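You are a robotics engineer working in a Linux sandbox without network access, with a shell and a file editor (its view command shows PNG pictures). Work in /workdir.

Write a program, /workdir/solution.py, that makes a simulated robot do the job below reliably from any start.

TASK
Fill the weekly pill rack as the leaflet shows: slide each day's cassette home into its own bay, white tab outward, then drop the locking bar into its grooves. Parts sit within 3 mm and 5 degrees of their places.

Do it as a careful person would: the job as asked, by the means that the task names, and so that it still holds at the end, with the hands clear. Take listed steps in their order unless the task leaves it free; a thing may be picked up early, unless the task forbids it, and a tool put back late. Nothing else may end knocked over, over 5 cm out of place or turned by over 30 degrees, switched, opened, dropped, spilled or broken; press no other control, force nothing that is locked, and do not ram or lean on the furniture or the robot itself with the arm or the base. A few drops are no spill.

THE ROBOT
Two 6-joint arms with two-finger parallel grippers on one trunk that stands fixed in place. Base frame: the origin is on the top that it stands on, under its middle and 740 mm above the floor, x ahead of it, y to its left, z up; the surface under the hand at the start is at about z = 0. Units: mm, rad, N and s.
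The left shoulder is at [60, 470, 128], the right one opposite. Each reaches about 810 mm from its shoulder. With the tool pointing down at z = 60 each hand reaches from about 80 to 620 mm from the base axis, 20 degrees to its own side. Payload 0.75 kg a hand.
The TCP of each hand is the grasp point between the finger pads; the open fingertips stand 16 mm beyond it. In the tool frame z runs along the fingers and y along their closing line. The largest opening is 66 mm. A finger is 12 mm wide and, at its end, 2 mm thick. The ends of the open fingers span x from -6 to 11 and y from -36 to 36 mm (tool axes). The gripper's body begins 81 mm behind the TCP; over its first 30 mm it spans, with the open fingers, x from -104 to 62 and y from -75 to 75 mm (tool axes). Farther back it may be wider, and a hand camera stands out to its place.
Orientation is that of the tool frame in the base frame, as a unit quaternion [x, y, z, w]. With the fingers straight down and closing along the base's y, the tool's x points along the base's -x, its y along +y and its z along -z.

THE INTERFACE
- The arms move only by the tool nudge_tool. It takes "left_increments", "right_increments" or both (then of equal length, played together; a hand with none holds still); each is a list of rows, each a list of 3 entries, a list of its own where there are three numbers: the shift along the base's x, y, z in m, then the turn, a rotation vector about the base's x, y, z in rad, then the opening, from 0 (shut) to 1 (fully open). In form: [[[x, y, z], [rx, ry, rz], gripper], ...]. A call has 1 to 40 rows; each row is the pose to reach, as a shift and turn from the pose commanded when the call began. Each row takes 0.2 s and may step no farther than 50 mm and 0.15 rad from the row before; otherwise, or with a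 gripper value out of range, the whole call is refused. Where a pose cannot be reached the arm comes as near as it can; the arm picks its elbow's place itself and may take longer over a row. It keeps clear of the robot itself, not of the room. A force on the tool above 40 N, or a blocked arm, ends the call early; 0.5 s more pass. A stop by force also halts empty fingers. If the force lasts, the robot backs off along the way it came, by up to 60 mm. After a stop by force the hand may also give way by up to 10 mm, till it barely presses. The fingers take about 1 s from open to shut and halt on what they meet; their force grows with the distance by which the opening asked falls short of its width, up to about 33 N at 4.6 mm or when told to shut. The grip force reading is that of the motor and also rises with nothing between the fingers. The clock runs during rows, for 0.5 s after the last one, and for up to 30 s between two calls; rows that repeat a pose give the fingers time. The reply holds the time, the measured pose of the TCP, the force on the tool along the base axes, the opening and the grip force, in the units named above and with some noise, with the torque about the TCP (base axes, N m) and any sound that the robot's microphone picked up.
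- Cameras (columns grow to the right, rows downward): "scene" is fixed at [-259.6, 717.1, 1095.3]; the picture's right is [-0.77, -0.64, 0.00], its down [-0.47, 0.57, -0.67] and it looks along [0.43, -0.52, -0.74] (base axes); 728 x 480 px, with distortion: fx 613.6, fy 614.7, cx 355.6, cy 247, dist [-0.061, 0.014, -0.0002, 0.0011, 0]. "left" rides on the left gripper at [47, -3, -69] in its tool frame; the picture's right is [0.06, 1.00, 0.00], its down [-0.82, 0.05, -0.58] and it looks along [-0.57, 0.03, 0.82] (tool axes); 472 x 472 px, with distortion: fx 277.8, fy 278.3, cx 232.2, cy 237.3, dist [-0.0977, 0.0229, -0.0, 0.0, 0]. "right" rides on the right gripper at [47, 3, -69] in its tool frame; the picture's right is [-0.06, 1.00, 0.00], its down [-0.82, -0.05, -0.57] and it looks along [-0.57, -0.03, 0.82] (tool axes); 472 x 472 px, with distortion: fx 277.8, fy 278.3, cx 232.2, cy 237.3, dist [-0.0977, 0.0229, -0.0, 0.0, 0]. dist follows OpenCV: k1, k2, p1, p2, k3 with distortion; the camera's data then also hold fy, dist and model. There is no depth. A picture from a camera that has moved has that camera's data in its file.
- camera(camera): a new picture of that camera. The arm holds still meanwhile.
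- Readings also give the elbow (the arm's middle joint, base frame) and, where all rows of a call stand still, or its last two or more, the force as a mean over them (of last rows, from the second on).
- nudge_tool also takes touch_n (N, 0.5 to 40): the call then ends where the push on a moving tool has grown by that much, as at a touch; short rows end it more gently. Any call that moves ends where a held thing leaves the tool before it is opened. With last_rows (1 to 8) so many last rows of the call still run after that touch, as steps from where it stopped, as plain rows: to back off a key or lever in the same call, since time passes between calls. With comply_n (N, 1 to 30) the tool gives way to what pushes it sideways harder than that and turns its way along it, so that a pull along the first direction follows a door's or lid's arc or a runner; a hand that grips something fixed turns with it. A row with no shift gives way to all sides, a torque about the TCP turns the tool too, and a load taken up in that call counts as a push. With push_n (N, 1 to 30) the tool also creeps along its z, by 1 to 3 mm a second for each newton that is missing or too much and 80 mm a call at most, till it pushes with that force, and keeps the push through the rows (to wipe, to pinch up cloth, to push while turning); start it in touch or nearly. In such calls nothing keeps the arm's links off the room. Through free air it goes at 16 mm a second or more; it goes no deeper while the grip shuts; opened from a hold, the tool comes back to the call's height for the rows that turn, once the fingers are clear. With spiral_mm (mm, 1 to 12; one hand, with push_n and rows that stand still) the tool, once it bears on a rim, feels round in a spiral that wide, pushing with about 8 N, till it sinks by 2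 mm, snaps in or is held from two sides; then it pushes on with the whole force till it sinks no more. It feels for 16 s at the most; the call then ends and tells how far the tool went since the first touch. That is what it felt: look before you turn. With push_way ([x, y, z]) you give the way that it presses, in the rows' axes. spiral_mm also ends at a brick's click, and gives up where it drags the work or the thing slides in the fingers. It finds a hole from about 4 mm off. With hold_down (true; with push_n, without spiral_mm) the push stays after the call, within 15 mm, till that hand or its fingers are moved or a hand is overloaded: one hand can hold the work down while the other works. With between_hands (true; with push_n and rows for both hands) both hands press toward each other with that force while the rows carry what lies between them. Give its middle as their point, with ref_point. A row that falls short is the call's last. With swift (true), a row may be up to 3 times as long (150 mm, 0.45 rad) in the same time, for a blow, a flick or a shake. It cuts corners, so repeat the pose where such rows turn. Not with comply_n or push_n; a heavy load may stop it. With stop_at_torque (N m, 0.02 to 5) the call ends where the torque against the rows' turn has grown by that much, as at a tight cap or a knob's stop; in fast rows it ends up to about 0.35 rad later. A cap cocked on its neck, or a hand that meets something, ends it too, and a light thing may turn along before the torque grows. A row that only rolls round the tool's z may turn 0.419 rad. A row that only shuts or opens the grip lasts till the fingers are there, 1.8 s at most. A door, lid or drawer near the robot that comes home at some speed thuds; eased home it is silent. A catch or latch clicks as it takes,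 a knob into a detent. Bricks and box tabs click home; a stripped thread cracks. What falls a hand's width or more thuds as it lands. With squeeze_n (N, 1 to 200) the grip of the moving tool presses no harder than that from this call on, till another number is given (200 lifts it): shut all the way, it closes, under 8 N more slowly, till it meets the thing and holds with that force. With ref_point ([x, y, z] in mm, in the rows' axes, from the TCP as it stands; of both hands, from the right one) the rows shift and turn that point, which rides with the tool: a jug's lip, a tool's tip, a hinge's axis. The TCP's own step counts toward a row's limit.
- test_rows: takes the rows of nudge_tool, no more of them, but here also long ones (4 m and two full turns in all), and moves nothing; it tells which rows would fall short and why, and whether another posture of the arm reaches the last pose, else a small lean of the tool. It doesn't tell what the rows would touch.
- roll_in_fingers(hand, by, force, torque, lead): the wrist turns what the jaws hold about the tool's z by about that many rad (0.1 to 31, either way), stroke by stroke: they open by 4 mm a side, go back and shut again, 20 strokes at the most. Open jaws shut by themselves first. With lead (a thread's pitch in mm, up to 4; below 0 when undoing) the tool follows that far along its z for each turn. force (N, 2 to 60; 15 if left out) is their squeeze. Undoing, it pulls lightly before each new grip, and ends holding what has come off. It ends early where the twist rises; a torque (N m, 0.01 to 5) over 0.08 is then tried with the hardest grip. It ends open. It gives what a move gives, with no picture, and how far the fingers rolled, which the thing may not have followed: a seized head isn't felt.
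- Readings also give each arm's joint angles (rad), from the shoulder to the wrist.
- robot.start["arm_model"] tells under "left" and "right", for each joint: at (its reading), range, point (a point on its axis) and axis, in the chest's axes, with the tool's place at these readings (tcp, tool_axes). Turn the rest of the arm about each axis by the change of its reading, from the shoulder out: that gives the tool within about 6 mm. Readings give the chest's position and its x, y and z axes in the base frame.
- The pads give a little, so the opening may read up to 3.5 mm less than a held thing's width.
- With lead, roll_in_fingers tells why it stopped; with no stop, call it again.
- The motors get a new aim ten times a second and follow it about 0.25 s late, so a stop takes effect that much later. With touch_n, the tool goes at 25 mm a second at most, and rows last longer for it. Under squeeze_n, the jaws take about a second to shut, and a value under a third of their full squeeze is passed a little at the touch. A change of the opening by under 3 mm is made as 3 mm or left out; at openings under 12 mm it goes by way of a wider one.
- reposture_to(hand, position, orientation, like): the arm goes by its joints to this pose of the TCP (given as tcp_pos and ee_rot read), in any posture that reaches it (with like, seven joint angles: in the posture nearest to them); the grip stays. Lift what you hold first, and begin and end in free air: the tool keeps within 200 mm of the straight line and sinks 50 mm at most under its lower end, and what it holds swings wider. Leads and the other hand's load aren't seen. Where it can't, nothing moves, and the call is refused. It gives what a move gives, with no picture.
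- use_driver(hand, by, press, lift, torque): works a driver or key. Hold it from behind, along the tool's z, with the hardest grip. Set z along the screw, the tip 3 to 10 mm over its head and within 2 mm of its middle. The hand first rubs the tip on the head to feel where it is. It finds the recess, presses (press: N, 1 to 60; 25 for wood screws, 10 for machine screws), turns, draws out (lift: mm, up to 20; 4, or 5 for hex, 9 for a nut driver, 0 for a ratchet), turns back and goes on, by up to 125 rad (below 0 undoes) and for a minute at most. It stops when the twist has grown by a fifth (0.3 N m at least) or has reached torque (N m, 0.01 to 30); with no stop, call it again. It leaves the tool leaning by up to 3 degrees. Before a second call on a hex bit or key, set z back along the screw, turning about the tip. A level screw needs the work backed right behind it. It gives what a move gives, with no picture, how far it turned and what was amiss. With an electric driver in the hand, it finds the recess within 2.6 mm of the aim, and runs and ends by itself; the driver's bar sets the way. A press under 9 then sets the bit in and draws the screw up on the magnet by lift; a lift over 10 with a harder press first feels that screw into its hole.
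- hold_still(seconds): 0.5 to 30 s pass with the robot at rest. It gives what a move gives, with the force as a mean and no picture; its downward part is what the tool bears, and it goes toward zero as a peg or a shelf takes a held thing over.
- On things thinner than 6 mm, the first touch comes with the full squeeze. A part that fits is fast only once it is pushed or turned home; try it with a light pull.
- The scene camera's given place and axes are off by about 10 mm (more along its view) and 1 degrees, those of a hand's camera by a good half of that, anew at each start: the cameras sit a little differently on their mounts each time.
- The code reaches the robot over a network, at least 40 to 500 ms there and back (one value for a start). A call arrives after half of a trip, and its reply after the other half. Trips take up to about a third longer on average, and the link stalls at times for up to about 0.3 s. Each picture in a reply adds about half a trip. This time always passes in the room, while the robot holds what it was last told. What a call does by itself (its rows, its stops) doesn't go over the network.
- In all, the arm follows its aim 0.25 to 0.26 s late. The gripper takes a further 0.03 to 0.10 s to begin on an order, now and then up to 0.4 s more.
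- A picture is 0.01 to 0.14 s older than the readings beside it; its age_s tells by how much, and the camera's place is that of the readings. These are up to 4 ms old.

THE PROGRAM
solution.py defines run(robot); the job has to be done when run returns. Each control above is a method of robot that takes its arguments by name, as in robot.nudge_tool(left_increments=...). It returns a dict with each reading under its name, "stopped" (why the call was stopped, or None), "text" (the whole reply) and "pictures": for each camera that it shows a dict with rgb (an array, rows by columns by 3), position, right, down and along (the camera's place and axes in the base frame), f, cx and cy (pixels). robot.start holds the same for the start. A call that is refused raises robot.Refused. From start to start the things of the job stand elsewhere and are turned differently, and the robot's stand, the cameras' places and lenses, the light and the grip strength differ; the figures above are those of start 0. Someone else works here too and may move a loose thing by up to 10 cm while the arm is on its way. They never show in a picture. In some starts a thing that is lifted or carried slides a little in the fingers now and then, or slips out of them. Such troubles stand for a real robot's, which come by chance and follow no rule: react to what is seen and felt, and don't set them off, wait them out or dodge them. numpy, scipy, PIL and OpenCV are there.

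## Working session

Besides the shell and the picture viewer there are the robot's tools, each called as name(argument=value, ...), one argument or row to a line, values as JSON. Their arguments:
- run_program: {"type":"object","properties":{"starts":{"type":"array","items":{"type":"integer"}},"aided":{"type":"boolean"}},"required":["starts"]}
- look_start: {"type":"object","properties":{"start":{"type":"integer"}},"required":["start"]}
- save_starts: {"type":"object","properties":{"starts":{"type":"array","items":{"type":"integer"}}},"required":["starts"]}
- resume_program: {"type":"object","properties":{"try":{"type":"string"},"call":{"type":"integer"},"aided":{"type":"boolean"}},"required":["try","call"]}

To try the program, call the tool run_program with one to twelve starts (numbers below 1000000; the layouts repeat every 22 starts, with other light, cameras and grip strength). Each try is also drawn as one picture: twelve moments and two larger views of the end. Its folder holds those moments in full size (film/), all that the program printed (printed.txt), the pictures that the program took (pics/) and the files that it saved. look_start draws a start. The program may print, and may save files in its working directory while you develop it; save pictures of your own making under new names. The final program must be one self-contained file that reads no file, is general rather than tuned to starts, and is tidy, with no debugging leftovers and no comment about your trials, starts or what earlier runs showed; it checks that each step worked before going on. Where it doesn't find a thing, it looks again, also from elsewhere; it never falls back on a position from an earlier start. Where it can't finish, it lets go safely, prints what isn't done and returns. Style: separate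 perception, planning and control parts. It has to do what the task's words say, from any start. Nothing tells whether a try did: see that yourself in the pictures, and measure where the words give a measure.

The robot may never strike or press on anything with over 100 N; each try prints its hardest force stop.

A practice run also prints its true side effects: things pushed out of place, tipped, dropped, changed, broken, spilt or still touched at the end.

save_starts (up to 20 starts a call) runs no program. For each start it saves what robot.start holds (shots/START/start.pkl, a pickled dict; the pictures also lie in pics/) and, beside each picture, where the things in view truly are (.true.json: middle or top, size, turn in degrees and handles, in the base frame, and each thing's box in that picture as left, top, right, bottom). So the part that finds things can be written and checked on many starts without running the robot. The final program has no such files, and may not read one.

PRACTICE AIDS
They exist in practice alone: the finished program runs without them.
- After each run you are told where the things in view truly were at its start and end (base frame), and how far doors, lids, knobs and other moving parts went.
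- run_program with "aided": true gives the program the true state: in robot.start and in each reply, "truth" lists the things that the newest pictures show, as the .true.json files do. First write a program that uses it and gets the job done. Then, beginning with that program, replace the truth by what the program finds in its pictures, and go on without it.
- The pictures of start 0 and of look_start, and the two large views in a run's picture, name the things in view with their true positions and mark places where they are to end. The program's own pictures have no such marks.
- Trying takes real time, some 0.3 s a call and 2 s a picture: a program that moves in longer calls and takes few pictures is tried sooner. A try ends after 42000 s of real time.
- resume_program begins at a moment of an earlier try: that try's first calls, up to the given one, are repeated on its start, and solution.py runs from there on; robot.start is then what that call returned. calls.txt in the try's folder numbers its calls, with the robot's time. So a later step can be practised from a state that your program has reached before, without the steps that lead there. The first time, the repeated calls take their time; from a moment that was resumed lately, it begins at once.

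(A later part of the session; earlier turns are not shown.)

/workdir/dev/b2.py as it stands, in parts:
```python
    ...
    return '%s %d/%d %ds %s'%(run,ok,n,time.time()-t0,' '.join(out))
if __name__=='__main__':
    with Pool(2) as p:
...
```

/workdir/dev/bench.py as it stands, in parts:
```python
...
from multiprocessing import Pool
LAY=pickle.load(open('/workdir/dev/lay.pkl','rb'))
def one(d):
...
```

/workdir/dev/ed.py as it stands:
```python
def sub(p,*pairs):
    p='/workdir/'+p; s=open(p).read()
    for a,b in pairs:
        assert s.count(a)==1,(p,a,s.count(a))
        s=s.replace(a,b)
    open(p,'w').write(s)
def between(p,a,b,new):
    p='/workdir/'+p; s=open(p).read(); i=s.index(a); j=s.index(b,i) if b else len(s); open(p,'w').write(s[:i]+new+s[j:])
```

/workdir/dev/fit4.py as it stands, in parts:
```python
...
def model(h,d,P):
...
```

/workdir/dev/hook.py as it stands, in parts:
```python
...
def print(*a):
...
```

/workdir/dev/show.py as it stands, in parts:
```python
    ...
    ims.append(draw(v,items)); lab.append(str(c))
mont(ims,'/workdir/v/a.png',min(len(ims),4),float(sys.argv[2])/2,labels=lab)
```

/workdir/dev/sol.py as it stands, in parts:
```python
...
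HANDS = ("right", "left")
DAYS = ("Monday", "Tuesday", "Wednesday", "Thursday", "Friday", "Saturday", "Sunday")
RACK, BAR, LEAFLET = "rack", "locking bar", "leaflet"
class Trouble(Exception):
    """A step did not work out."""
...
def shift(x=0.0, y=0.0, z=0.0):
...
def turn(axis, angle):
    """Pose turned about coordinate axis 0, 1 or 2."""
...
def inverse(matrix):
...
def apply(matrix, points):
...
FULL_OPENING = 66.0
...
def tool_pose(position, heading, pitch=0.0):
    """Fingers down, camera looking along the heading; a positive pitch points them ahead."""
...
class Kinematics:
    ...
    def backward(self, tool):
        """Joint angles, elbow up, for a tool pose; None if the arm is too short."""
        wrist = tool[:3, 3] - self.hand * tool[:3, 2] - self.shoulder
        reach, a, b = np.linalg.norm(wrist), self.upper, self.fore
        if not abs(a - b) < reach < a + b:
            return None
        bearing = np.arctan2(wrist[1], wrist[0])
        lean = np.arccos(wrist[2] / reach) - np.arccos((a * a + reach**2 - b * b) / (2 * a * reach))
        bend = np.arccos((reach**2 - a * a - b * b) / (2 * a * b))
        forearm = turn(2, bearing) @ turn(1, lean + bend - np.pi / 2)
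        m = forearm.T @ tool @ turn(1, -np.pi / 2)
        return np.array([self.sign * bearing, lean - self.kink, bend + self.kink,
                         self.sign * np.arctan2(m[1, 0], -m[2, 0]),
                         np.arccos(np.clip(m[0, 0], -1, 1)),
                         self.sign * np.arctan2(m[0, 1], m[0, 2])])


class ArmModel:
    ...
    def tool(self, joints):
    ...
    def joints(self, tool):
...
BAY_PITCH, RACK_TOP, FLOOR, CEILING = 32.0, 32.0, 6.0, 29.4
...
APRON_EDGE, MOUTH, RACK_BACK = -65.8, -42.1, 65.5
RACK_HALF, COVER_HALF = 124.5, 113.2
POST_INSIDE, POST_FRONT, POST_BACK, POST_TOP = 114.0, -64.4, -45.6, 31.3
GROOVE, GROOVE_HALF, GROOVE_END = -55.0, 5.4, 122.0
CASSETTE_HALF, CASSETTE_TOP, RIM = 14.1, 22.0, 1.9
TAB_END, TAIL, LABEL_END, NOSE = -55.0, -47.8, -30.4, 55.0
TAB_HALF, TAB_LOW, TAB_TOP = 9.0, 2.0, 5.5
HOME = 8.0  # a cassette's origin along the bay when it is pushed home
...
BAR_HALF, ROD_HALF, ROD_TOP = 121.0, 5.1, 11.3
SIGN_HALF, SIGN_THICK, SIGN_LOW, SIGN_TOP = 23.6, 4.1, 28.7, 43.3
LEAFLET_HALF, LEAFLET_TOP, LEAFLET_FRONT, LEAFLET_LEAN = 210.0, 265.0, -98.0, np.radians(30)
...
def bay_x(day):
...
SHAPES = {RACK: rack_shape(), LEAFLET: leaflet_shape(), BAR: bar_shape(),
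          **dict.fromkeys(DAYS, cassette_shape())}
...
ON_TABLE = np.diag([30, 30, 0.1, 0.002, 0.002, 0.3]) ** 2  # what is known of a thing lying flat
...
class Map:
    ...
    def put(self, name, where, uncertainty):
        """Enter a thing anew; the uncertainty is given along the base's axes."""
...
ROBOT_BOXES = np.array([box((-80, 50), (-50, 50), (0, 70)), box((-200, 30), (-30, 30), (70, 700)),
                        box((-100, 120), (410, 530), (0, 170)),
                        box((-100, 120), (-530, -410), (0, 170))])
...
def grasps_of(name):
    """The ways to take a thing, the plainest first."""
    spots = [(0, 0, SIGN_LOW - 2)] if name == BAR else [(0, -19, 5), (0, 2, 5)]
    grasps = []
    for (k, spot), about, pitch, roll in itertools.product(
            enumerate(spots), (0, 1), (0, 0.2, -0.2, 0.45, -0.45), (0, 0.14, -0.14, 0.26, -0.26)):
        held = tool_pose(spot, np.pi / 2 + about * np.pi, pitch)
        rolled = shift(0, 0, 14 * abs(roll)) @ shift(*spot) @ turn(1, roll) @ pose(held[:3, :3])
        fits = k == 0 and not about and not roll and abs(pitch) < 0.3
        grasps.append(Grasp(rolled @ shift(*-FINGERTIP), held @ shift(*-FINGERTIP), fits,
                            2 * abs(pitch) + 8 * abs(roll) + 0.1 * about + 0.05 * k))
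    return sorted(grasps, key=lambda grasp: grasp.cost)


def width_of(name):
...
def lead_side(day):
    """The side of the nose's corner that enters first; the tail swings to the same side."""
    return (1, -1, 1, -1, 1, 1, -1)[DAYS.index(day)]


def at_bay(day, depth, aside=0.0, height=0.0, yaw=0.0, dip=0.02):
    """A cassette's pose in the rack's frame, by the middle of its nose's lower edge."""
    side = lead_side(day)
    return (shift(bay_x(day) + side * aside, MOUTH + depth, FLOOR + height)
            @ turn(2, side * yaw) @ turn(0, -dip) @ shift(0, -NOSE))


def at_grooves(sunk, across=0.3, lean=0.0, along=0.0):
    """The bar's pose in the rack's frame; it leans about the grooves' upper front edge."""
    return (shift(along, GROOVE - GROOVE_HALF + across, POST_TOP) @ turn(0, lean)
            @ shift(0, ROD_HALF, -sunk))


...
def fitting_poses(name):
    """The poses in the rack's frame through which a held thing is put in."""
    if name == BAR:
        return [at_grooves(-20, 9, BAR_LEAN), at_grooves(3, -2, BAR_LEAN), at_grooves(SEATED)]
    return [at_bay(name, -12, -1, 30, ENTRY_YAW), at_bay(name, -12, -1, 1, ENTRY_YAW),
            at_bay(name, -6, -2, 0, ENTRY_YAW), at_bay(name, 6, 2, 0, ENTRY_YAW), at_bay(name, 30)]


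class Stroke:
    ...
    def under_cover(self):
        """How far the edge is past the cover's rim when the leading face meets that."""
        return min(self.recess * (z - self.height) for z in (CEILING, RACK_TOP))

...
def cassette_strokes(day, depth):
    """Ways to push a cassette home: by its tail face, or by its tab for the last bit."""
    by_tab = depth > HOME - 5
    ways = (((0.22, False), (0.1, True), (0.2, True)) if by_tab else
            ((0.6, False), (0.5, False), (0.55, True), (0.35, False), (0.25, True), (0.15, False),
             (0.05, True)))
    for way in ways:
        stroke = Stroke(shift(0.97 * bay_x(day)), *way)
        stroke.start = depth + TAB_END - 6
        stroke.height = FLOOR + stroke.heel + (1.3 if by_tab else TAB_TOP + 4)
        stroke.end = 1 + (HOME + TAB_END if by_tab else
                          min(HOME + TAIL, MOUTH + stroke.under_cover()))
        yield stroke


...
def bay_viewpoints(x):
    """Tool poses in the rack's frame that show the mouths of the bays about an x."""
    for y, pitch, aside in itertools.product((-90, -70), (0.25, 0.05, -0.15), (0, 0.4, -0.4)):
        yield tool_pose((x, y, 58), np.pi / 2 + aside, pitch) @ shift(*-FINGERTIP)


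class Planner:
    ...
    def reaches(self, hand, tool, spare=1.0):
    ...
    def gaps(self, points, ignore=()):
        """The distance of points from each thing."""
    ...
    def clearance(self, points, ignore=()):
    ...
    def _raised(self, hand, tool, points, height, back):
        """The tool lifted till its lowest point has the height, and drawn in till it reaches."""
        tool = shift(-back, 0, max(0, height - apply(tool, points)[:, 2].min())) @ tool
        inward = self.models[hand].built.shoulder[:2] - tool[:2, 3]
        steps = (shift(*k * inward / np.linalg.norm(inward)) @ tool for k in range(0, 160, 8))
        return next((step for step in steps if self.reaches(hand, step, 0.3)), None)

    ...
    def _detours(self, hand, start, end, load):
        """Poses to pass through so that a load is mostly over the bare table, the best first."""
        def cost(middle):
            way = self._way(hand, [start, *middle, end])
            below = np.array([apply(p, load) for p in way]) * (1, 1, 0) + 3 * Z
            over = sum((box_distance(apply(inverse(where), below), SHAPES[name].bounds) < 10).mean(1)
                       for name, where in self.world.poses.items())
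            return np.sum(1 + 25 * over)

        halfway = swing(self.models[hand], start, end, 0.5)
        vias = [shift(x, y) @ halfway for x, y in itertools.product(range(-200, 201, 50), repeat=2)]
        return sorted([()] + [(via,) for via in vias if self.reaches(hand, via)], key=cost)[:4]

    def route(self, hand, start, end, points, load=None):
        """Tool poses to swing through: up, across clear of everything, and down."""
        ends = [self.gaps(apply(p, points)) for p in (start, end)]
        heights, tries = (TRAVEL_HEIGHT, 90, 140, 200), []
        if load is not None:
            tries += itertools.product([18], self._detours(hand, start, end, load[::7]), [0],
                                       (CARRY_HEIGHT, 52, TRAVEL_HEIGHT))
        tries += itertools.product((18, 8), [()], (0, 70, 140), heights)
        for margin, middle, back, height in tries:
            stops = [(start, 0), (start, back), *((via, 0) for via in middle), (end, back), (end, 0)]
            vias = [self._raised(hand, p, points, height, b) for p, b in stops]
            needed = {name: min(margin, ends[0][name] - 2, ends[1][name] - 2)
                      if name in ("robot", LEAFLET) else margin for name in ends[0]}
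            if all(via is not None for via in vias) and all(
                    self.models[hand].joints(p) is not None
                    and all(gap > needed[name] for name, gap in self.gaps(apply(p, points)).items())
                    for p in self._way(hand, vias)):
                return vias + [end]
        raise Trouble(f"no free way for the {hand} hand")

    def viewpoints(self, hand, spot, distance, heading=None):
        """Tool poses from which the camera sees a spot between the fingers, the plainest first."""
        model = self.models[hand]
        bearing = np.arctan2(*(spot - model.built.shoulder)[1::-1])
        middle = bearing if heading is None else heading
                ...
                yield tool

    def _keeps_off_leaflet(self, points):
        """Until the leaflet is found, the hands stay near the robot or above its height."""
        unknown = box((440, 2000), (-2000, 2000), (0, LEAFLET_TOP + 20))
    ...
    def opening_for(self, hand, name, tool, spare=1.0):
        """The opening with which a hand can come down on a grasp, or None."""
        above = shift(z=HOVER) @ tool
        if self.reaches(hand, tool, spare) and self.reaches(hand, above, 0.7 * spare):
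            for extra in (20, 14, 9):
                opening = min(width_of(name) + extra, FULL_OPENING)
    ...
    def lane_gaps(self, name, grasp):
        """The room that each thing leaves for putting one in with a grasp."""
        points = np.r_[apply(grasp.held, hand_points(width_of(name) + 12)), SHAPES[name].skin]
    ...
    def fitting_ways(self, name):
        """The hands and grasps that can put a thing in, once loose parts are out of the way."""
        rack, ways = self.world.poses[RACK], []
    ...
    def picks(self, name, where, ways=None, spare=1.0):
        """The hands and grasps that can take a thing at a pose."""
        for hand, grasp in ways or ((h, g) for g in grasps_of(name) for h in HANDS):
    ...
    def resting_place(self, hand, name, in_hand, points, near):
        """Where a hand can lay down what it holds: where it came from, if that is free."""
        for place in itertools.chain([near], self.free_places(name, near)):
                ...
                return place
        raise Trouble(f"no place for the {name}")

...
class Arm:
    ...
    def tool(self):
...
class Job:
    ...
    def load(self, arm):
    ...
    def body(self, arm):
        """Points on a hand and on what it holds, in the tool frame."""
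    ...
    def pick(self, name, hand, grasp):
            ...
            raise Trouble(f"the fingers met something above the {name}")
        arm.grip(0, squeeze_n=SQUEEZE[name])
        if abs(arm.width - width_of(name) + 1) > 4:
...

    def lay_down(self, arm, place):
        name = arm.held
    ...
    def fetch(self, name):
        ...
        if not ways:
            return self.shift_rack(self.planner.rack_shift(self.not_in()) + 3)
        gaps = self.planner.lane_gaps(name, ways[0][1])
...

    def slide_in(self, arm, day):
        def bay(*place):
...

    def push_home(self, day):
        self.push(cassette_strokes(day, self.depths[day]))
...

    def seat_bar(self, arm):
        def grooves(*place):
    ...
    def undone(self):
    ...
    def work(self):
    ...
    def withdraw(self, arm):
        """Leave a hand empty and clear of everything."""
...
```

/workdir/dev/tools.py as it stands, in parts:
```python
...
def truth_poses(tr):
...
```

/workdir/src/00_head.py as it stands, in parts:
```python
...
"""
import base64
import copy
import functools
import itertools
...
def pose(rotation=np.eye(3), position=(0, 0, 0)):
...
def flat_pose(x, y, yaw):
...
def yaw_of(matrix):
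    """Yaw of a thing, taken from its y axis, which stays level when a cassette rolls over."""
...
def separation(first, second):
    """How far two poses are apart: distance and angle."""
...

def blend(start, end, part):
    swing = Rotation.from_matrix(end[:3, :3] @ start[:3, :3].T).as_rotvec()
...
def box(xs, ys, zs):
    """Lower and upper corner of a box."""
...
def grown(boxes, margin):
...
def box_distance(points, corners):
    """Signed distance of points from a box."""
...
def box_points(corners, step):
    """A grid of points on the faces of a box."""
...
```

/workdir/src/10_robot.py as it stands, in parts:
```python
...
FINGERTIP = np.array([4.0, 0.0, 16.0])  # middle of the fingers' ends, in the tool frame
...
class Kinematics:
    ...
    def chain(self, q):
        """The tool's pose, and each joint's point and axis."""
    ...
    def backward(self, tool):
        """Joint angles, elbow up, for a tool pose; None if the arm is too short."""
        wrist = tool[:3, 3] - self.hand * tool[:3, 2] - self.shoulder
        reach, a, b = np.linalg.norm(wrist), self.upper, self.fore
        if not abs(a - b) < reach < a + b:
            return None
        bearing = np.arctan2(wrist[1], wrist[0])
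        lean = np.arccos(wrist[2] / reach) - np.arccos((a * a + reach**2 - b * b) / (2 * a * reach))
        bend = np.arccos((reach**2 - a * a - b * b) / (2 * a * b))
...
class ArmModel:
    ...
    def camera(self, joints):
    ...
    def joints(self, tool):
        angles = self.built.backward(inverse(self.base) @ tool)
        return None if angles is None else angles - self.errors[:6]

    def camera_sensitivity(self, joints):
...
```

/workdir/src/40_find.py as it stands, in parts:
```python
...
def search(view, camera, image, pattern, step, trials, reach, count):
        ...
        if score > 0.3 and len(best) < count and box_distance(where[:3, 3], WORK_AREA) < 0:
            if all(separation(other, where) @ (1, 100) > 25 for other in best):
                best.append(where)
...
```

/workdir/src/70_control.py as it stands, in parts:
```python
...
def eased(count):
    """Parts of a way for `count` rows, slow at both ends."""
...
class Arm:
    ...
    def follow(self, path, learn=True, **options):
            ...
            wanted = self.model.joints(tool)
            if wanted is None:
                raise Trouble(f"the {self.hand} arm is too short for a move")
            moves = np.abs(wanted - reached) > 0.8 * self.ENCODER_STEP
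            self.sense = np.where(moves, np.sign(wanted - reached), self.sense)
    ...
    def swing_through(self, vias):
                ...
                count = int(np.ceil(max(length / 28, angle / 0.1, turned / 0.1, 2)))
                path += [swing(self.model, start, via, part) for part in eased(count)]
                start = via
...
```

```bash
cd /workdir/dev && cat > dry.py <<'E'
# dry run of the task logic with perfect arms and sight: dry.py SHAKE layouts...
from tools import *
from multiprocessing import Pool
LAY=pickle.load(open('/workdir/dev/lay.pkl','rb'))
class R:
    class Refused(Exception): pass
def dry(arg):
    n,shake,prep=arg if len(arg)==3 else (*arg,None); rng=np.random.default_rng(n); r=R(); r.start=pickle.load(open('/workdir/shots/%d/start.pkl'%(n%22),'rb'))
    job=Job(r); W=job.world; seq=[]; t0=time.time(); worst=[99,'']
    for k,p in truth_poses(LAY[n%22]).items(): W.put(k,p,ON_TABLE)
    for _ in range(shake):
        k=rng.choice([*DAYS,BAR,RACK])
        for _ in range(50):
            a=rng.uniform(0,7); d=rng.uniform(30,100); p=shift(d*np.cos(a),d*np.sin(a))@W.poses[k]@turn(2,rng.normal(0,.25))
            if job.planner.clearance(apply(p,SHAPES[k].skin),[k])>3 and p[0,3]>100 and any(job.planner.reaches(h,tool_pose(p[:3,3],0,0)) or job.planner.reaches(h,tool_pose(p[:3,3],np.pi/2,0)) for h in HANDS): W.poses[k]=p; break
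    if prep: prep(job)
    for arm in job.arms.values():
        def follow(path,learn=True,arm=arm,**o):
            for p in path:
                q=arm.model.joints(p)
                if q is None: raise Trouble('too short')
                lim=arm.model.built.limits
                if (q<lim[:,0]).any() or (q>lim[:,1]).any(): seq.append('<LIM%s>'%np.argmax((q<lim[:,0])|(q>lim[:,1])))
                if np.abs(q-arm.joints).max()>.5: seq.append('<JUMP>')
                arm.joints=q
                g=job.planner.gaps(apply(p,job.body(arm))); g=min(g['robot'],g[LEAFLET])
                if g<worst[0]: worst[:]=g,seq[-1] if seq else ''
            return True
        def grip(opening,arm=arm,**o):
            arm.opening=opening; arm.width=width_of(job.cur)-1 if opening==0 and o.get('squeeze_n',0)>10 else opening; return True
        arm.follow,arm.grip=follow,grip
    def look(arm):
        if not arm.held: arm.grip(FULL_OPENING)
        return set(SHAPES)
    job.look=look; job.calibrate_cameras=job.find_everything=lambda:None; job.watcher.lose=lambda n:None
    job.in_rack=lambda arm:inverse(W.poses[RACK])@arm.tool@arm.in_hand
    def md(day):
        if job.depths[day]==HOME-2: job.depths[day]=min(job.last.end-1-(TAB_END if job.last.height<FLOOR+job.last.heel+3 else TAIL),HOME-.7)
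        return True
    job.measure_depth=md; job.measure_bar=lambda:True
    st=job.planner.stroke
    def stroke(*a,**k): h,job.last=st(*a,**k); return h,job.last
    job.planner.stroke=stroke
    def wrap(nm,f):
        g=getattr(job,nm,None)
        def w(*a,**k):
            if nm=='pick': job.cur=a[0]
            seq.append(f(*a)); return g(*a,**k)
        if g: setattr(job,nm,w)
    wrap('pick',lambda n,h,g:' '+n[:2]+h[0]); wrap('lay_down',lambda *a:'L'); wrap('slide_in',lambda *a:'S'); wrap('push_home',lambda *a:'P'); wrap('seat_bar',lambda *a:'B'); wrap('shift_rack',lambda d,*a:' SHIFT%d'%d); wrap('nudge',lambda n,*a:' nudge'+n[:2]); wrap('move_rack',lambda *a:' RACK')
    msgs=[]; sol.print=lambda s:msgs.append(s[14:]); sol.MOST_TROUBLES=3
    try: job.work(); [job.withdraw(a) for a in job.arms.values()]
    except Trouble as e: msgs.append('GAVE '+str(e))
    dry.job=job
    return n,not job.undone() and not msgs,'%d %ds gap %.0f %s %s'%(n,time.time()-t0,worst[0],''.join(seq),sorted(set(msgs)))
if __name__=='__main__':
    ns=[int(x) for x in sys.argv[2:]]; quiet=len(ns)==2 and ns[1]>ns[0]+5
    if quiet: ns=range(*ns)
    ok=0
    with Pool(2) as p:
        for n,good,s in p.imap(dry,[(n,int(sys.argv[1])) for n in ns]):
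            ok+=good
            if not good or not quiet or '<' in s or n<22 and sys.argv[1]=='0': print(s[:260],flush=True)
    print(ok,'of',len(ns))
E
time python dry.py 0 0 22
```

```text
0 7s gap 8  MolSP TulSP WerSP ThlSP FrrL FrrSP SarSP SurSP lolB []
1 11s gap 6  MorL MorSPPP TulSPPP WerSPPP ThrSPP FrrSP SalL SarSP SurSP lolL lorB []
2 9s gap 21  MorSP TulSP WerSP ThrSP FrrSP SalL SarSP SurSP lolL lorB ['too short.']
3 9s gap 5  MorSPP TulSPP WerSPP ThrSP FrrSP SalL SarSP SurSP lolL lorB []
4 25s gap 4  SalL MorL MorSP TulSP WerSP ThlSP FrrSP SalSP ['no way to move the Sunday.']
5 26s gap 21  lolL MorSP TulSP ThlL WerSP ThlSP FrrSP SalSP SurLL SurLL SurLL SurL ['no free way for the right hand.']
6 9s gap 17  MorSP TurSP WerSP ThrSP FrrSP SarSP SurSP lolL lorB []
7 9s gap 10  SarL MorSP TulSP WerSP ThrSP FrrSP SarSP SurSP lolL lorB []
8 10s gap 16  MorSP TulL TurSP WerSP ThlL ThrSP FrrSP SarSP SurSP lolL lorB []
9 13s gap 4  MorSP TulL TurSP WerSP ThlSP FrrL FrrSP SalSP SurSP lolL lorB []
10 1s gap 60  ['the bays are out of reach.']
11 12s gap 6  SalL MorSP TulL TurSP WerSP ThrSP FrrSP SalSP SurSP lolB []
12 10s gap 14  ThrL MorSP TurSP WerSP ThrSP FrrSP SalL SarSP SurSP lolL lorB []
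13 1s gap 60  ['the bays are out of reach.']
14 11s gap 10  ThrL MorSP TurSP WerSP ThrSP FrrSP SalL SarSP SurL SurSP lolL lorB []
15 1s gap 8  SHIFT23 MorSPPPP ['no way to push.']
16 6s gap 23  MorSP TulSP ThrL WerSP ThrSP ['no way to move the Friday.']
17 12s gap 15  TurL MorSP TurSP WerL WerSP ThlL ThrSP FrrSP SalL SarSP SurSP lolL lorB []
18 10s gap 28  TulL MolSP TulSP WerSP ThlSP FrrSP SalL SarSP SurSP lolB []
19 8s gap 9  MorSP TulSP WerSP ThrSP FrrSP SarSP SurSP lolL lorB []
20 10s gap 7  TurL MorL MorSP TurSP WerSP ThrSP FrrSP SarSP SurSP lolL lorB []multiprocessing.pool.RemoteTraceback: 
"""
Traceback (most recent call last):
  File "/workdir/dev/dry.py", line 52, in dry
    try: job.work(); [job.withdraw(a) for a in job.arms.values()]
         ~~~~~~~~^^
  File "/workdir/dev/sol.py", line 2167, in work
    self.step()
    ~~~~~~~~~^^
  File "/workdir/dev/sol.py", line 2153, in step
    elif arm := self.fetch(name):
                ~~~~~~~~~~^^^^^^
  File "/workdir/dev/sol.py", line 1941, in fetch
    for hand, grasp in self.planner.picks(name, self.world.poses[name], ways):
                                                ~~~~~~~~~~~~~~~~^^^^^^
KeyError: 'locking bar'
"""

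The above exception was the direct cause of the following exception:

Traceback (most recent call last):
  File "/workdir/dev/dry.py", line 61, in <module>
    for n,good,s in p.imap(dry,[(n,int(sys.argv[1])) for n in ns]):
                    ~~~~~~^^^^^^^^^^^^^^^^^^^^^^^^^^^^^^^^^^^^^^^^
KeyError: 'locking bar'

real	2m6.781s
user	4m1.607s
sys	0m0.698s
```

```bash
cd /workdir/dev && cat > top.py <<'E'
from tools import *
LAY=pickle.load(open('/workdir/dev/lay.pkl','rb'))
COL=dict(zip(DAYS,[(40,40,220),(30,130,240),(30,210,220),(60,170,60),(170,170,30),(220,80,40),(190,60,140)]))
def top(P,label='',k=.42):
    im=np.full((int(760*k),int(1100*k),3),245,np.uint8); px=lambda p:np.round(np.c_[550-p[:,1],700-p[:,0]]*k).astype(np.int32)
    for y in (-470,470): cv2.circle(im,tuple(px(np.array([[60,y]]))[0]),int(575*k),(200,200,200),1)
    for n,w,bs in [(n,w,SHAPES[n].boxes) for n,w in P.items()]+[('',np.eye(4),ROBOT_BOXES)]:
        for b in (bs[:1] if n==LEAFLET else bs):
            c=px(apply(w,[[b[i,0],b[j,1],0] for i,j in ((0,0),(0,1),(1,1),(1,0))]))
            cv2.fillPoly(im,[c],COL[n]) if n in COL else cv2.polylines(im,[c],True,(70,70,70),1)
    cv2.putText(im,label,(4,16),0,.55,(0,0,0),1); return im
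def grid(ims,n=4):
    ims=ims+[ims[0]*0]*(-len(ims)%n); cv2.imwrite('/workdir/v/a.png',np.vstack([np.hstack(ims[i:i+n]) for i in range(0,len(ims),n)]))
if __name__=='__main__': grid([top(truth_poses(LAY[int(n)]),n) for n in sys.argv[1:]])
E
python top.py 4 5 10 13 15 16 21 1
```

```text
(no output)
```

View /workdir/v/a.png

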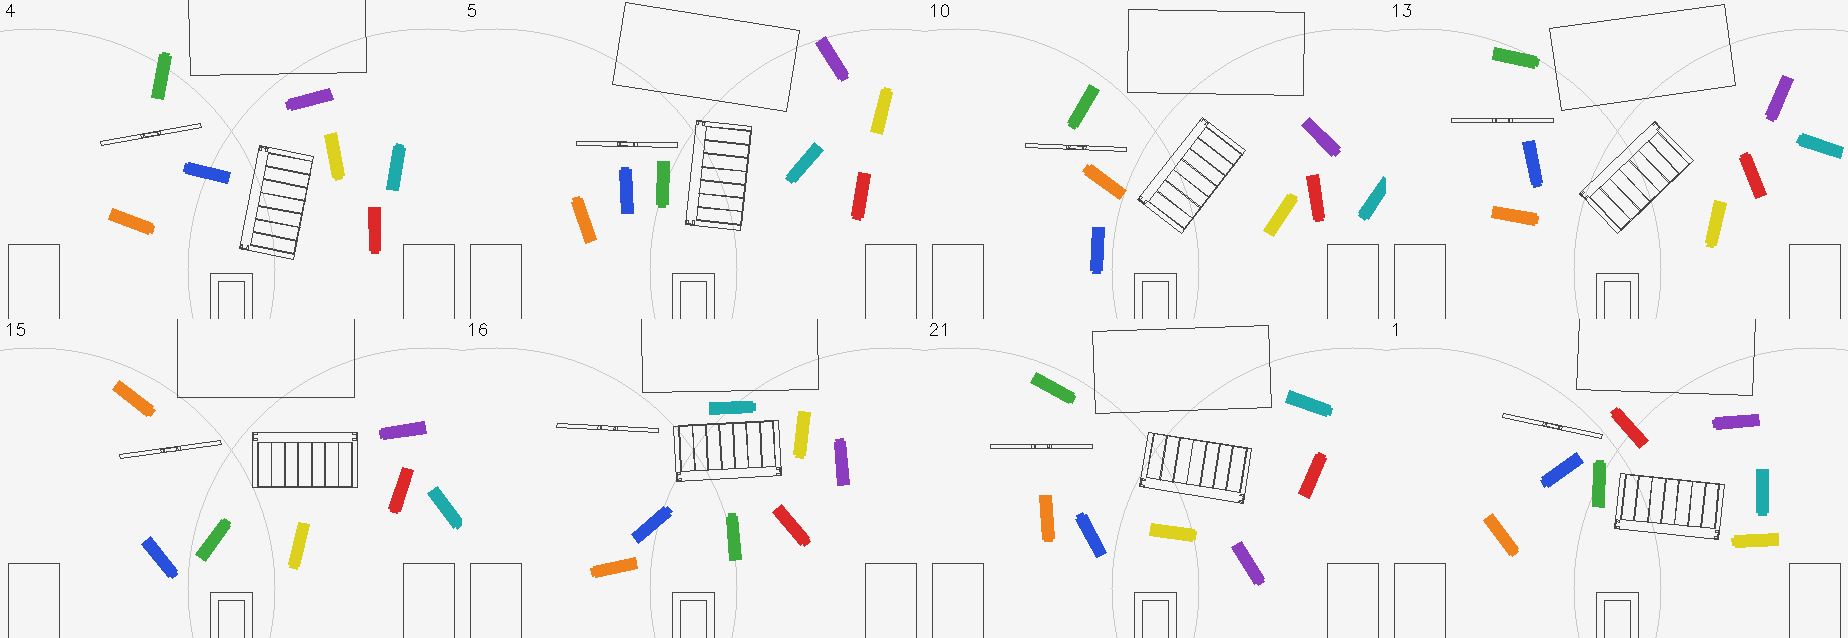

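```bash
cd /workdir && cat > src/60_plan.py <<'E'
# ======================================================================================
# Planning
# ======================================================================================

ROBOT_BOXES = np.array([box((-80, 50), (-50, 50), (0, 70)), box((-200, 30), (-30, 30), (70, 700)),
                        box((-100, 120), (410, 530), (0, 170)),
                        box((-100, 120), (-530, -410), (0, 170))])
HAND_POINTS = np.concatenate([box_points(box((-104, 62), (-75, 75), (-140, -81)), 25),
                              box_points(box((28, 78), (-24, 24), (-100, -56)), 17),
                              box_points(box((-50, 50), (-45, 45), (-260, -140)), 35)])
CARRY_HEIGHT, TRAVEL_HEIGHT = 42.0, 64.0  # of a load's underside, and of empty fingertips
HOVER, STROKE_HOVER = 54.0, 40.0  # above a grasp and a push, for the last look
LANE = box((-150, 150), (-205, MOUTH), (0, 50))  # in the rack's frame, to be kept free
PARTS, FIXTURES = (*DAYS, BAR), ("robot", LEAFLET)
ENTRY_YAW, SLID_IN = 0.17, 32.0  # how a cassette enters its bay, and how far in it is let go
BAR_LEAN, SEATED = 0.28, POST_TOP - FLOOR


@functools.lru_cache(64)
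def hand_points(opening):
    """Points on the gripper, in the tool frame; the first 24 are on the fingers' ends."""
    fingers = [(x, side * (opening / 2 + y), FINGERTIP[2] - h)
               for h in (0, 6, 13, 21, 30, 40, 52, 66, 82) for side in (-1, 1)
               for x in np.linspace(-1 - 0.37 * h, 10 + 0.25 * h, 4)
               for y in np.linspace(0, 2 + 0.47 * h, 3)]
    return np.r_[fingers, HAND_POINTS]


def swing(model, start, end, parts):
    """Poses on the way from one tool pose to another, going round the shoulder."""
    first, last = model.joints(start), model.joints(end)
    foot = apply(model.base, model.built.shoulder)[:2]
    tools = np.array([model.tool(first + part * (last - first)) for part in parts])
    radii = np.interp(parts, (0, 1), [np.linalg.norm(p[:2, 3] - foot) for p in (start, end)])
    outward = tools[:, :2, 3] - foot
    tools[:, :2, 3] = foot + outward * (radii / np.linalg.norm(outward, axis=1))[:, None]
    tools[:, 2, 3] = np.interp(parts, (0, 1), (start[2, 3], end[2, 3]))
    return list(tools)


def remoteness(first, second):
    """One figure in mm for how far two poses are apart."""
    return separation(first, second) @ (1, 100)


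@dataclass
class Grasp:
    tool: np.ndarray  # in the thing's frame, as the fingers close
    held: np.ndarray  # the same once the pads have squared the thing up
    fits: bool  # whether the thing can be put into the rack with it
    cost: float


@functools.cache
def grasps_of(name):
    """The ways to take a thing, the plainest first."""
    spots = [(0, 0, SIGN_LOW - 2)] if name == BAR else [(0, -19, 5), (0, 2, 5), (0, 24, 5)]
    grasps = []
    for (k, spot), about, pitch, roll in itertools.product(
            enumerate(spots), (0, 1), (0, 0.2, -0.2, 0.45, -0.45), (0, 0.14, -0.14, 0.26, -0.26)):
        held = tool_pose(spot, np.pi / 2 + about * np.pi, pitch)
        rolled = shift(0, 0, 14 * abs(roll)) @ shift(*spot) @ turn(1, roll) @ pose(held[:3, :3])
        fits = k == 0 and not about and not roll and abs(pitch) < 0.3
        grasps.append(Grasp(rolled @ shift(*-FINGERTIP), held @ shift(*-FINGERTIP), fits,
                            2 * abs(pitch) + 8 * abs(roll) + 0.1 * about + 0.05 * k**3))
    return sorted(grasps, key=lambda grasp: grasp.cost)


def width_of(name):
    return 2 * (SIGN_HALF if name == BAR else CASSETTE_HALF)


def lead_side(day):
    """The side of the nose's corner that enters first; the tail swings to the same side."""
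    return (1, -1, 1, -1, 1, 1, -1)[DAYS.index(day)]


def at_bay(day, depth, aside=0.0, height=0.0, yaw=0.0, dip=0.02):
    """A cassette's pose in the rack's frame, by the middle of its nose's lower edge."""
    side = lead_side(day)
    return (shift(bay_x(day) + side * aside, MOUTH + depth, FLOOR + height)
            @ turn(2, side * yaw) @ turn(0, -dip) @ shift(0, -NOSE))


def at_grooves(sunk, across=0.3, lean=0.0, along=0.0):
    """The bar's pose in the rack's frame; it leans about the grooves' upper front edge."""
    return (shift(along, GROOVE - GROOVE_HALF + across, POST_TOP) @ turn(0, lean)
            @ shift(0, ROD_HALF, -sunk))


def fitting_poses(name):
    """The poses in the rack's frame through which a held thing is put in."""
    if name == BAR:
        return [at_grooves(-20, 9, BAR_LEAN), at_grooves(3, -2, BAR_LEAN), at_grooves(SEATED)]
    return [at_bay(name, -12, -1, 40, ENTRY_YAW), at_bay(name, -12, -1, 1, ENTRY_YAW),
            at_bay(name, -6, -2, 0, ENTRY_YAW), at_bay(name, 6, 2, 0, ENTRY_YAW),
            at_bay(name, SLID_IN)]


class Stroke:
    """A push with shut fingers along the y of a frame on a thing.

    Places along it are those of the fingers' leading edge.  The hand leans away from what
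    it pushes; `backward` has it push with the side that bears the camera.
    """

    def __init__(self, frame, lean, backward):
        heading, edge, taper = (-np.pi / 2, 9, 0.25) if backward else (np.pi / 2, -1, 0.37)
        self.frame = frame
        self.tool = (tool_pose((0, 0, 0), heading, -lean if backward else lean)
                     @ shift(-edge, 0, -FINGERTIP[2]))
        self.heel = 10 * np.sin(lean)  # how much lower the trailing edge is
        self.recess = np.tan(lean - np.arctan(taper))  # of the leading face, per mm of height
        self.start = self.end = self.height = 0.0

    def under_cover(self):
        """How far the edge is past the cover's rim when the leading face meets that."""
        return min(self.recess * (z - self.height) for z in (CEILING, RACK_TOP))

    def at(self, y, raised=0.0):
        return self.frame @ shift(0, y, self.height + raised) @ self.tool


def tail_strokes(day, depth):
    """Ways to push a cassette along its bay by its tail face, with the depth that each reaches."""
    for way in ((0.6, False), (0.5, False), (0.55, True), (0.35, False), (0.25, True),
                (0.15, False), (0.05, True), (0, False)):
        stroke = Stroke(shift(0.97 * bay_x(day)), *way)
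        stroke.height = FLOOR + stroke.heel + TAB_TOP + 4
        reached = min(HOME, MOUTH + stroke.under_cover() - TAIL)
        stroke.start, stroke.end = depth + TAB_END - 6, reached + TAIL + 1
        yield stroke, reached


def cassette_strokes(day, depth):
    """Ways to push a cassette home: by its tail face, or by its tab for the last bit."""
    yield from (stroke for stroke, reached in tail_strokes(day, depth) if reached > depth + 5)
    for way in ((0.22, False), (0.1, True), (0.2, True)) if depth > HOME - 14 else ():
        stroke = Stroke(shift(0.97 * bay_x(day)), *way)
        stroke.height = FLOOR + stroke.heel + 1.3
        stroke.start, stroke.end = depth + TAB_END - 6, HOME + TAB_END + 1
        yield stroke


def contacts_of(name):
    """Frames on a thing's sides, with y pointing in, at which it can be shoved."""
    if name == RACK:
        front, back, half, xs, ys = MOUTH, RACK_BACK, COVER_HALF, (-96, -50, 0, 50, 96), (-15, 15, 50)
    else:
        front, back, half, xs, ys = TAIL, NOSE, CASSETTE_HALF, (0,), (-32, 4, 40)
    return ([flat_pose(x, y, yaw) for x in xs for y, yaw in ((front, 0), (back, np.pi))]
            + [flat_pose(side * half, y, side * np.pi / 2) for y in ys for side in (-1, 1)])


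def shove_strokes(name, contact, length):
    for way in ((0.3, False), (0.2, True), (0.1, False), (0, True), (-0.15, False), (-0.25, True)):
        stroke = Stroke(contact, *way)
        stroke.height = RACK_TOP - 9 if name == RACK else CASSETTE_TOP / 2
        touch = min(stroke.recess * 10, 0)
        stroke.start, stroke.end = touch - 11, touch + length
        yield stroke


def shoved(name, contact, length):
    """Where a shove leaves a thing, in its own frame, if the fingers don't slide on it."""
    radius, where = 110 if name == RACK else 45, np.eye(4)
    step = contact[:3, 1] * length / 5
    for _ in range(5):
        across = np.cross(Z, where[:3, :3] @ contact[:3, 3])
        spin = across @ step / (radius**2 + across @ across)
        where = shift(*step - spin * across) @ where @ turn(2, spin)
    return where


def bay_viewpoints(x):
    """Tool poses in the rack's frame that show the mouths of the bays about an x."""
    for y, pitch, aside in itertools.product((-90, -70), (0.25, 0.05, -0.15), (0, 0.4, -0.4)):
        yield tool_pose((x, y, 58), np.pi / 2 + aside, pitch) @ shift(*-FINGERTIP)


class Planner:
    """Chooses hands, grasps, places and ways.  `spare` scales the margins that are asked for."""

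    def __init__(self, models, poses):
        self.models, self.poses = models, poses

    def supposing(self, name, where, without=()):
        poses = {other: self.poses[other] for other in self.poses if other not in without}
        return Planner(self.models, {**poses, name: where})

    # ---- reach and room ----

    def reaches(self, hand, tool, spare=1.0):
        model = self.models[hand]
        joints, limits = model.joints(tool), model.built.limits
        straightness = joints[2] + model.errors[2] - model.built.kink
        return (joints[4] > 0.3 and straightness > 0.15 + 0.2 * spare
                and (np.abs(joints - limits.mean(1)) < np.ptp(limits, axis=1) / 2 - 0.06 * spare).all())

    def gaps(self, points, ignore=()):
        """The distance of points from each thing, up to 60 mm."""
        gaps = {"robot": box_distance(points[:, None], ROBOT_BOXES).min()}
        for name, where in self.poses.items():
            if name not in ignore:
                local, shape = apply(inverse(where), points), SHAPES[name]
                near = local[box_distance(local, shape.bounds) < 60]
                gaps[name] = box_distance(near[:, None], shape.boxes).min() if len(near) else 60.0
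        return gaps

    def clearance(self, points, ignore=()):
        return min(self.gaps(points, ignore).values())

    def passes(self, hand, tools, points, spare=0.7, ignore=()):
        return all(self.reaches(hand, tool, spare) for tool in tools) and all(
            self.clearance(apply(tool, points), ignore) > 2 + 2 * spare**3 for tool in tools)

    # ---- ways ----

    def _raised(self, hand, tool, points, height, back):
        """The tool lifted till its lowest point has the height, and drawn in till it reaches."""
        tool = shift(-back, 0, max(0, height - apply(tool, points)[:, 2].min())) @ tool
        inward = self.models[hand].built.shoulder[:2] - tool[:2, 3]
        steps = (shift(*k * inward / np.linalg.norm(inward)) @ tool for k in range(0, 160, 8))
        return next((step for step in steps if self.reaches(hand, step, 0.1)), tool)

    def _way(self, hand, vias):
        return [tool for a, b in zip(vias, vias[1:]) for tool in swing(
            self.models[hand], a, b, np.linspace(0, 1, 2 + int(remoteness(a, b) / 12)))]

    def _detours(self, hand, start, end, load):
        """Poses to pass through so that a load is mostly over the bare table, the best first."""
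        def cost(middle):
            way = self._way(hand, [start, *middle, end])
            below = np.array([apply(tool, load) for tool in way]) * (1, 1, 0) + 3 * Z
            over = sum((box_distance(apply(inverse(where), below), SHAPES[name].bounds) < 10).mean(1)
                       for name, where in self.poses.items())
            return np.sum(1 + 25 * over)

        halfway = swing(self.models[hand], start, end, [0.5])[0]
        vias = [shift(x, y) @ halfway for x, y in itertools.product(range(-200, 201, 50), repeat=2)]
        return sorted([()] + [(via,) for via in vias if self.reaches(hand, via)], key=cost)[:6]

    def route(self, hand, start, end, points, load=None):
        """Tool poses to swing through: up, across clear of everything, and down."""
        ends = [self.gaps(apply(tool, points)) for tool in (start, end)]
        tries = []
        if load is not None:
            tries += itertools.product([18], self._detours(hand, start, end, load[::7]), [0],
                                       (CARRY_HEIGHT, 52, TRAVEL_HEIGHT))
        tries += itertools.product((18, 8), [()], (0, 70, 140), (TRAVEL_HEIGHT, 90, 140, 200, 280))
        for margin, middle, back, height in tries:
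            stops = [(start, 0), (start, back), *((via, 0) for via in middle), (end, back), (end, 0)]
            vias = [self._raised(hand, tool, points, height, by) for tool, by in stops]
            needed = {name: min(margin, ends[0][name] - 2, ends[1][name] - 2)
                      if name in FIXTURES else margin for name in ends[0]}
            if all(self.reaches(hand, via, 0) for via in vias[2:-2]) and all(
                    gap > needed[name] for tool in self._way(hand, vias)
                    for name, gap in self.gaps(apply(tool, points)).items()):
                return vias + [end]
        raise Trouble(f"no free way for the {hand} hand")

    # ---- looking ----

    def viewpoints(self, hand, spot, distance):
        """Tool poses from which the camera sees a spot between the fingers, the plainest first."""
        model = self.models[hand]
        bearing = np.arctan2(*(spot - model.built.shoulder)[1::-1])
        in_tool = apply(model.mount, distance * np.array([0, -0.05, 1]))
        ways = itertools.product((0, 0.4, -0.4, 0.8, -0.8, 1.3, -1.3), (-0.25, 0, 0.25, 0.5, -0.45))
        for aside, pitch in sorted(ways, key=lambda way: abs(way[0]) + 1.5 * abs(way[1] + 0.1)):
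            tool = tool_pose(spot, bearing + aside, pitch) @ shift(*-in_tool)
            placed = apply(tool, hand_points(FULL_OPENING))
            if (self.reaches(hand, tool) and placed[:, 2].min() > HOVER
                    and self.clearance(placed) > 15 and self._keeps_off_leaflet(placed)):
                yield tool

    def _keeps_off_leaflet(self, points):
        """Until the leaflet is found, the hands stay near the robot or above its height."""
        unknown = box((440, 2000), (-2000, 2000), (0, LEAFLET_TOP + 20))
        return LEAFLET in self.poses or box_distance(points, unknown).min() > 0

    def rack_viewpoints(self, hands, x, spare=0.7):
        tools = (self.poses[RACK] @ tool for tool in bay_viewpoints(x))
        return ((hand, tool) for tool in tools for hand in hands
                if self.passes(hand, [tool], hand_points(FULL_OPENING), spare))

    # ---- grasps and places ----

    def opening_for(self, hand, name, tool, spare=1.0, tight=False):
        """The opening with which a hand can come down on a grasp, or None.

        In a tight spot the fingers' sloping backs may ease loose neighbours aside.
        """
        above, needed = shift(z=HOVER) @ tool, 2 + 2 * spare
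        if not (self.reaches(hand, tool, spare) and self.reaches(hand, above, 0.7 * spare)):
            return None
        for leeway, extra in ((0, 20), (0, 14), (0, 9), (3, 9), (8, 9))[:5 if tight else 3]:
            opening = min(width_of(name) + extra, FULL_OPENING)
            points = hand_points(opening)
            if all(gap > needed - (0 if other in FIXTURES else leeway) for p in (tool, above)
                   for other, gap in self.gaps(apply(p, points), [name]).items()) and (
                    self.clearance(apply(tool, points[:24]), [name]) > needed):
                return opening
        return None

    def picks(self, name, where, ways=None, spare=1.0, tight=False):
        """The hands and grasps that can take a thing at a pose."""
        for hand, grasp in ways or ((h, g) for g in grasps_of(name) for h in HANDS):
            if self.opening_for(hand, name, where @ grasp.tool, spare, tight):
                yield hand, grasp

    def lane_gaps(self, name, grasp):
        """The room that each thing leaves for putting one in with a grasp."""
        points = np.r_[apply(grasp.held, hand_points(width_of(name) + 12)), SHAPES[name].skin]
        return self.gaps(np.concatenate([apply(self.poses[RACK] @ where, points)
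                                         for where in fitting_poses(name)]), [name, RACK])

    def fitting_ways(self, name, spare=1.0):
        """The hands and grasps that can put a thing in, once loose parts are out of the way."""
        for grasp in (grasp for grasp in grasps_of(name) if grasp.fits):
            tools = [self.poses[RACK] @ where @ grasp.held for where in fitting_poses(name)]
            hands = [hand for hand in HANDS if all(self.reaches(hand, tool, spare) for tool in tools)]
            if hands and min(map(self.lane_gaps(name, grasp).get, FIXTURES)) > 6 * spare**2:
                yield from ((hand, grasp) for hand in hands)

    def free_places(self, name, near, off_lane=True):
        """Poses on the table with room around them, nearest first."""
        spots = np.stack(np.meshgrid(np.arange(120, 521, 20), np.arange(-440, 441, 20)), -1)
        spots = np.c_[spots.reshape(-1, 2), np.full(spots.size // 2, 11)]
        spine = np.linspace(-1, 1, 9)[:, None] * (BAR_HALF * X if name == BAR else NOSE * Y)
        obstacles = [(where, SHAPES[other].boxes) for other, where in self.poses.items()
                     if other != name] + [(np.eye(4), ROBOT_BOXES)]
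        if off_lane:
            obstacles.append((self.poses[RACK], grown([LANE], -15)))
        places = []
        for yaw in yaw_of(self.poses[RACK]) + np.radians(np.arange(-150, 181, 30)):
            points = spots[:, None] + apply(turn(2, yaw), spine)
            room = np.min([box_distance(apply(inverse(where), points)[:, :, None], boxes).min((1, 2))
                           for where, boxes in obstacles], axis=0)
            turned = np.arccos(np.cos(yaw - yaw_of(near)))
            costs = np.linalg.norm(spots - near[:3, 3], axis=1) + 30 * turned
            costs += 8 * np.maximum(60 - room, 0)
            places += [(cost, *spot[:2], yaw) for cost, spot in zip(costs[room > 32], spots[room > 32])]
        return (flat_pose(*place[1:]) for place in sorted(places))

    def relocation(self, name, picks, in_the_way):
        """One of the picks, and a free place from which the thing can then be put in.

        A thing that is in the way only has to leave the rack's lane.
        """
        where, onward = self.poses[name], list(self.fitting_ways(name))
        plain = [way for way in onward if way[1] is onward[0][1]]
        for ways, dearer in [(plain, 0.5), (onward, 9)] + [([], 9)] * in_the_way if picks else ():
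            for place in self.free_places(name, where, off_lane=in_the_way):
                if not ways or any(self.picks(name, place, ways, spare=1.6)):
                    for hand, grasp in picks:
                        if grasp.cost < picks[0][1].cost + dearer and self.opening_for(
                                hand, name, place @ grasp.held, spare=1.2):
                            return hand, grasp, place
        return None

    def resting_place(self, hand, name, in_hand, points, near):
        """Where a hand can lay down what it holds: where it came from, if that is free."""
        for place in itertools.chain([near], self.free_places(name, near)):
            tools = [shift(z=z) @ place @ inverse(in_hand) for z in (0, HOVER)]
            if self.passes(hand, tools, points, 0.3):
                return place
        raise Trouble(f"no place for the {name}")

    # ---- pushes ----

    def stroke(self, hands, name, strokes, spare=0.7):
        """The first of some strokes on a thing that one of the hands can make, or None."""
        where = self.poses[name]
        for stroke, hand in itertools.product(strokes, hands):
            above = [where @ stroke.at(y, STROKE_HOVER) for y in (stroke.start, stroke.end - 10)]
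            low = [where @ stroke.at(y) for y in np.linspace(stroke.start, stroke.end, 4)]
            if (self.passes(hand, above, hand_points(FULL_OPENING), spare, [name])
                    and self.passes(hand, low, hand_points(0), spare, [name])):
                return hand, stroke
        return None

    def _pushable(self, day, spare):
        for stroke, reached in tail_strokes(day, MOUTH + SLID_IN - NOSE):
            if self.stroke(HANDS, RACK, [stroke], spare):
                return bool(self.stroke(HANDS, RACK, cassette_strokes(day, min(reached, HOME - 2)),
                                        spare))
        return False

    def workable(self, names, rack=None, spare=1.0):
        """Whether the hands can put these things in, were the rack at a pose and the table clear."""
        bare = self.supposing(RACK, self.poses[RACK] if rack is None else rack, without=PARTS)
        return all(any(bare.fitting_ways(name, spare)) for name in names) and all(
            bare._pushable(name, 0.9 * spare) and any(bare.rack_viewpoints(HANDS, bay_x(name), spare))
            for name in names if name in DAYS)

    def rack_place(self, names):
        """The nearest pose of the rack at which there is ample room to put these things in."""
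        moves = itertools.product(range(-160, 161, 20), range(-160, 161, 20), np.arange(-6, 7) * 0.15)
        for move in sorted(moves, key=lambda move: np.hypot(*move[:2]) + 110 * abs(move[2])):
            rack = self.poses[RACK] @ flat_pose(*move)
            if (self.clearance(apply(rack, SHAPES[RACK].skin[::5]), (*PARTS, RACK)) > 15
                    and self.workable(names, rack, spare=1.5)):
                return rack
        raise Trouble("the bays are out of reach")

    def shoves(self, hands, name, ignore=()):
        """The shoves that can be given to a thing: hand, stroke, and the move that it makes."""
        where, skin = self.poses[name], SHAPES[name].skin[::3]
        before = self.gaps(apply(where, skin), [name, *ignore])
        for contact in contacts_of(name):
            for length in (10, 20, 32, 46, 62, 80, 105):
                move = shoved(name, contact, length)
                after = self.gaps(apply(where @ move, skin), [name, *ignore])
                way = self.stroke(hands, name, shove_strokes(name, contact, length))
                if not way or any(after[other] < min(8, before[other] - 2) for other in after):
                    break
                yield (*way, move)

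    def shove_toward(self, hands, target):
        """The shove that, with one more, brings the rack nearest to a pose; None if none helps."""
        goal = inverse(self.poses[RACK]) @ target

        def miss(moves):
            return np.linalg.norm((moves - goal)[..., :2, [0, 3]] * (110, 1), axis=(-2, -1))

        for ignore in ((), PARTS):
            shoves = list(self.shoves(hands, RACK, ignore))
            moves = np.array([np.eye(4)] + [shove[2] for shove in shoves])
            misses = miss(moves[:, None] @ moves).min(1) + 0.3 * miss(moves)
            if misses.min() < 0.7 * misses[0]:
                return shoves[misses.argmin() - 1]
        return None

    def freeing_shove(self, hands, day):
        """A shove after which a cassette can be taken, else the longest; None if there is none."""
        shoves = sorted(self.shoves(hands, day), key=lambda shove: remoteness(np.eye(4), shove[2]))
        for shove in shoves:
            if any(self.picks(day, self.poses[day] @ shove[2], spare=2.0)):
                return shove
        return shoves[-1] if shoves else None


E
python - <<'E'
import sys; sys.path.insert(0,'/workdir/dev')
from ed import *
sub('src/10_robot.py',
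('''"""Joint angles, elbow up, for a tool pose; None if the arm is too short."""''','''"""Joint angles, elbow up, for a tool pose, or as near to it as the arm reaches."""'''),
('''        reach, a, b = np.linalg.norm(wrist), self.upper, self.fore
        if not abs(a - b) < reach < a + b:
            return None
''','''        length, a, b = np.linalg.norm(wrist), self.upper, self.fore
        reach = np.clip(length, 100, 0.998 * (a + b))
'''),
("np.arccos(wrist[2] / reach) - np","np.arccos(wrist[2] / length) - np"),
('''        angles = self.built.backward(inverse(self.base) @ tool)
        return None if angles is None else angles - self.errors[:6]
''','''        return self.built.backward(inverse(self.base) @ tool) - self.errors[:6]
'''))
sub('src/70_control.py',('''            if wanted is None:
                raise Trouble(f"the {self.hand} arm is too short for a move")
''',''),("path += [swing(self.model, start, via, part) for part in eased(count)]","path += swing(self.model, start, via, eased(count))"))
sub('src/60_plan.py',('''def remoteness(first, second):
    """One figure in mm for how far two poses are apart."""
    return separation(first, second) @ (1, 100)


''',''))
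sub('src/00_head.py',('def blend(','''def remoteness(first, second):
    """One figure in mm for how far two poses are apart."""
    return separation(first, second) @ (1, 100)


def blend('''),('import base64\n','import base64\nimport collections\n'))
sub('src/40_find.py',("separation(other, where) @ (1, 100) > 25","remoteness(other, where) > 25"))
E
```

```text
(no output)
```

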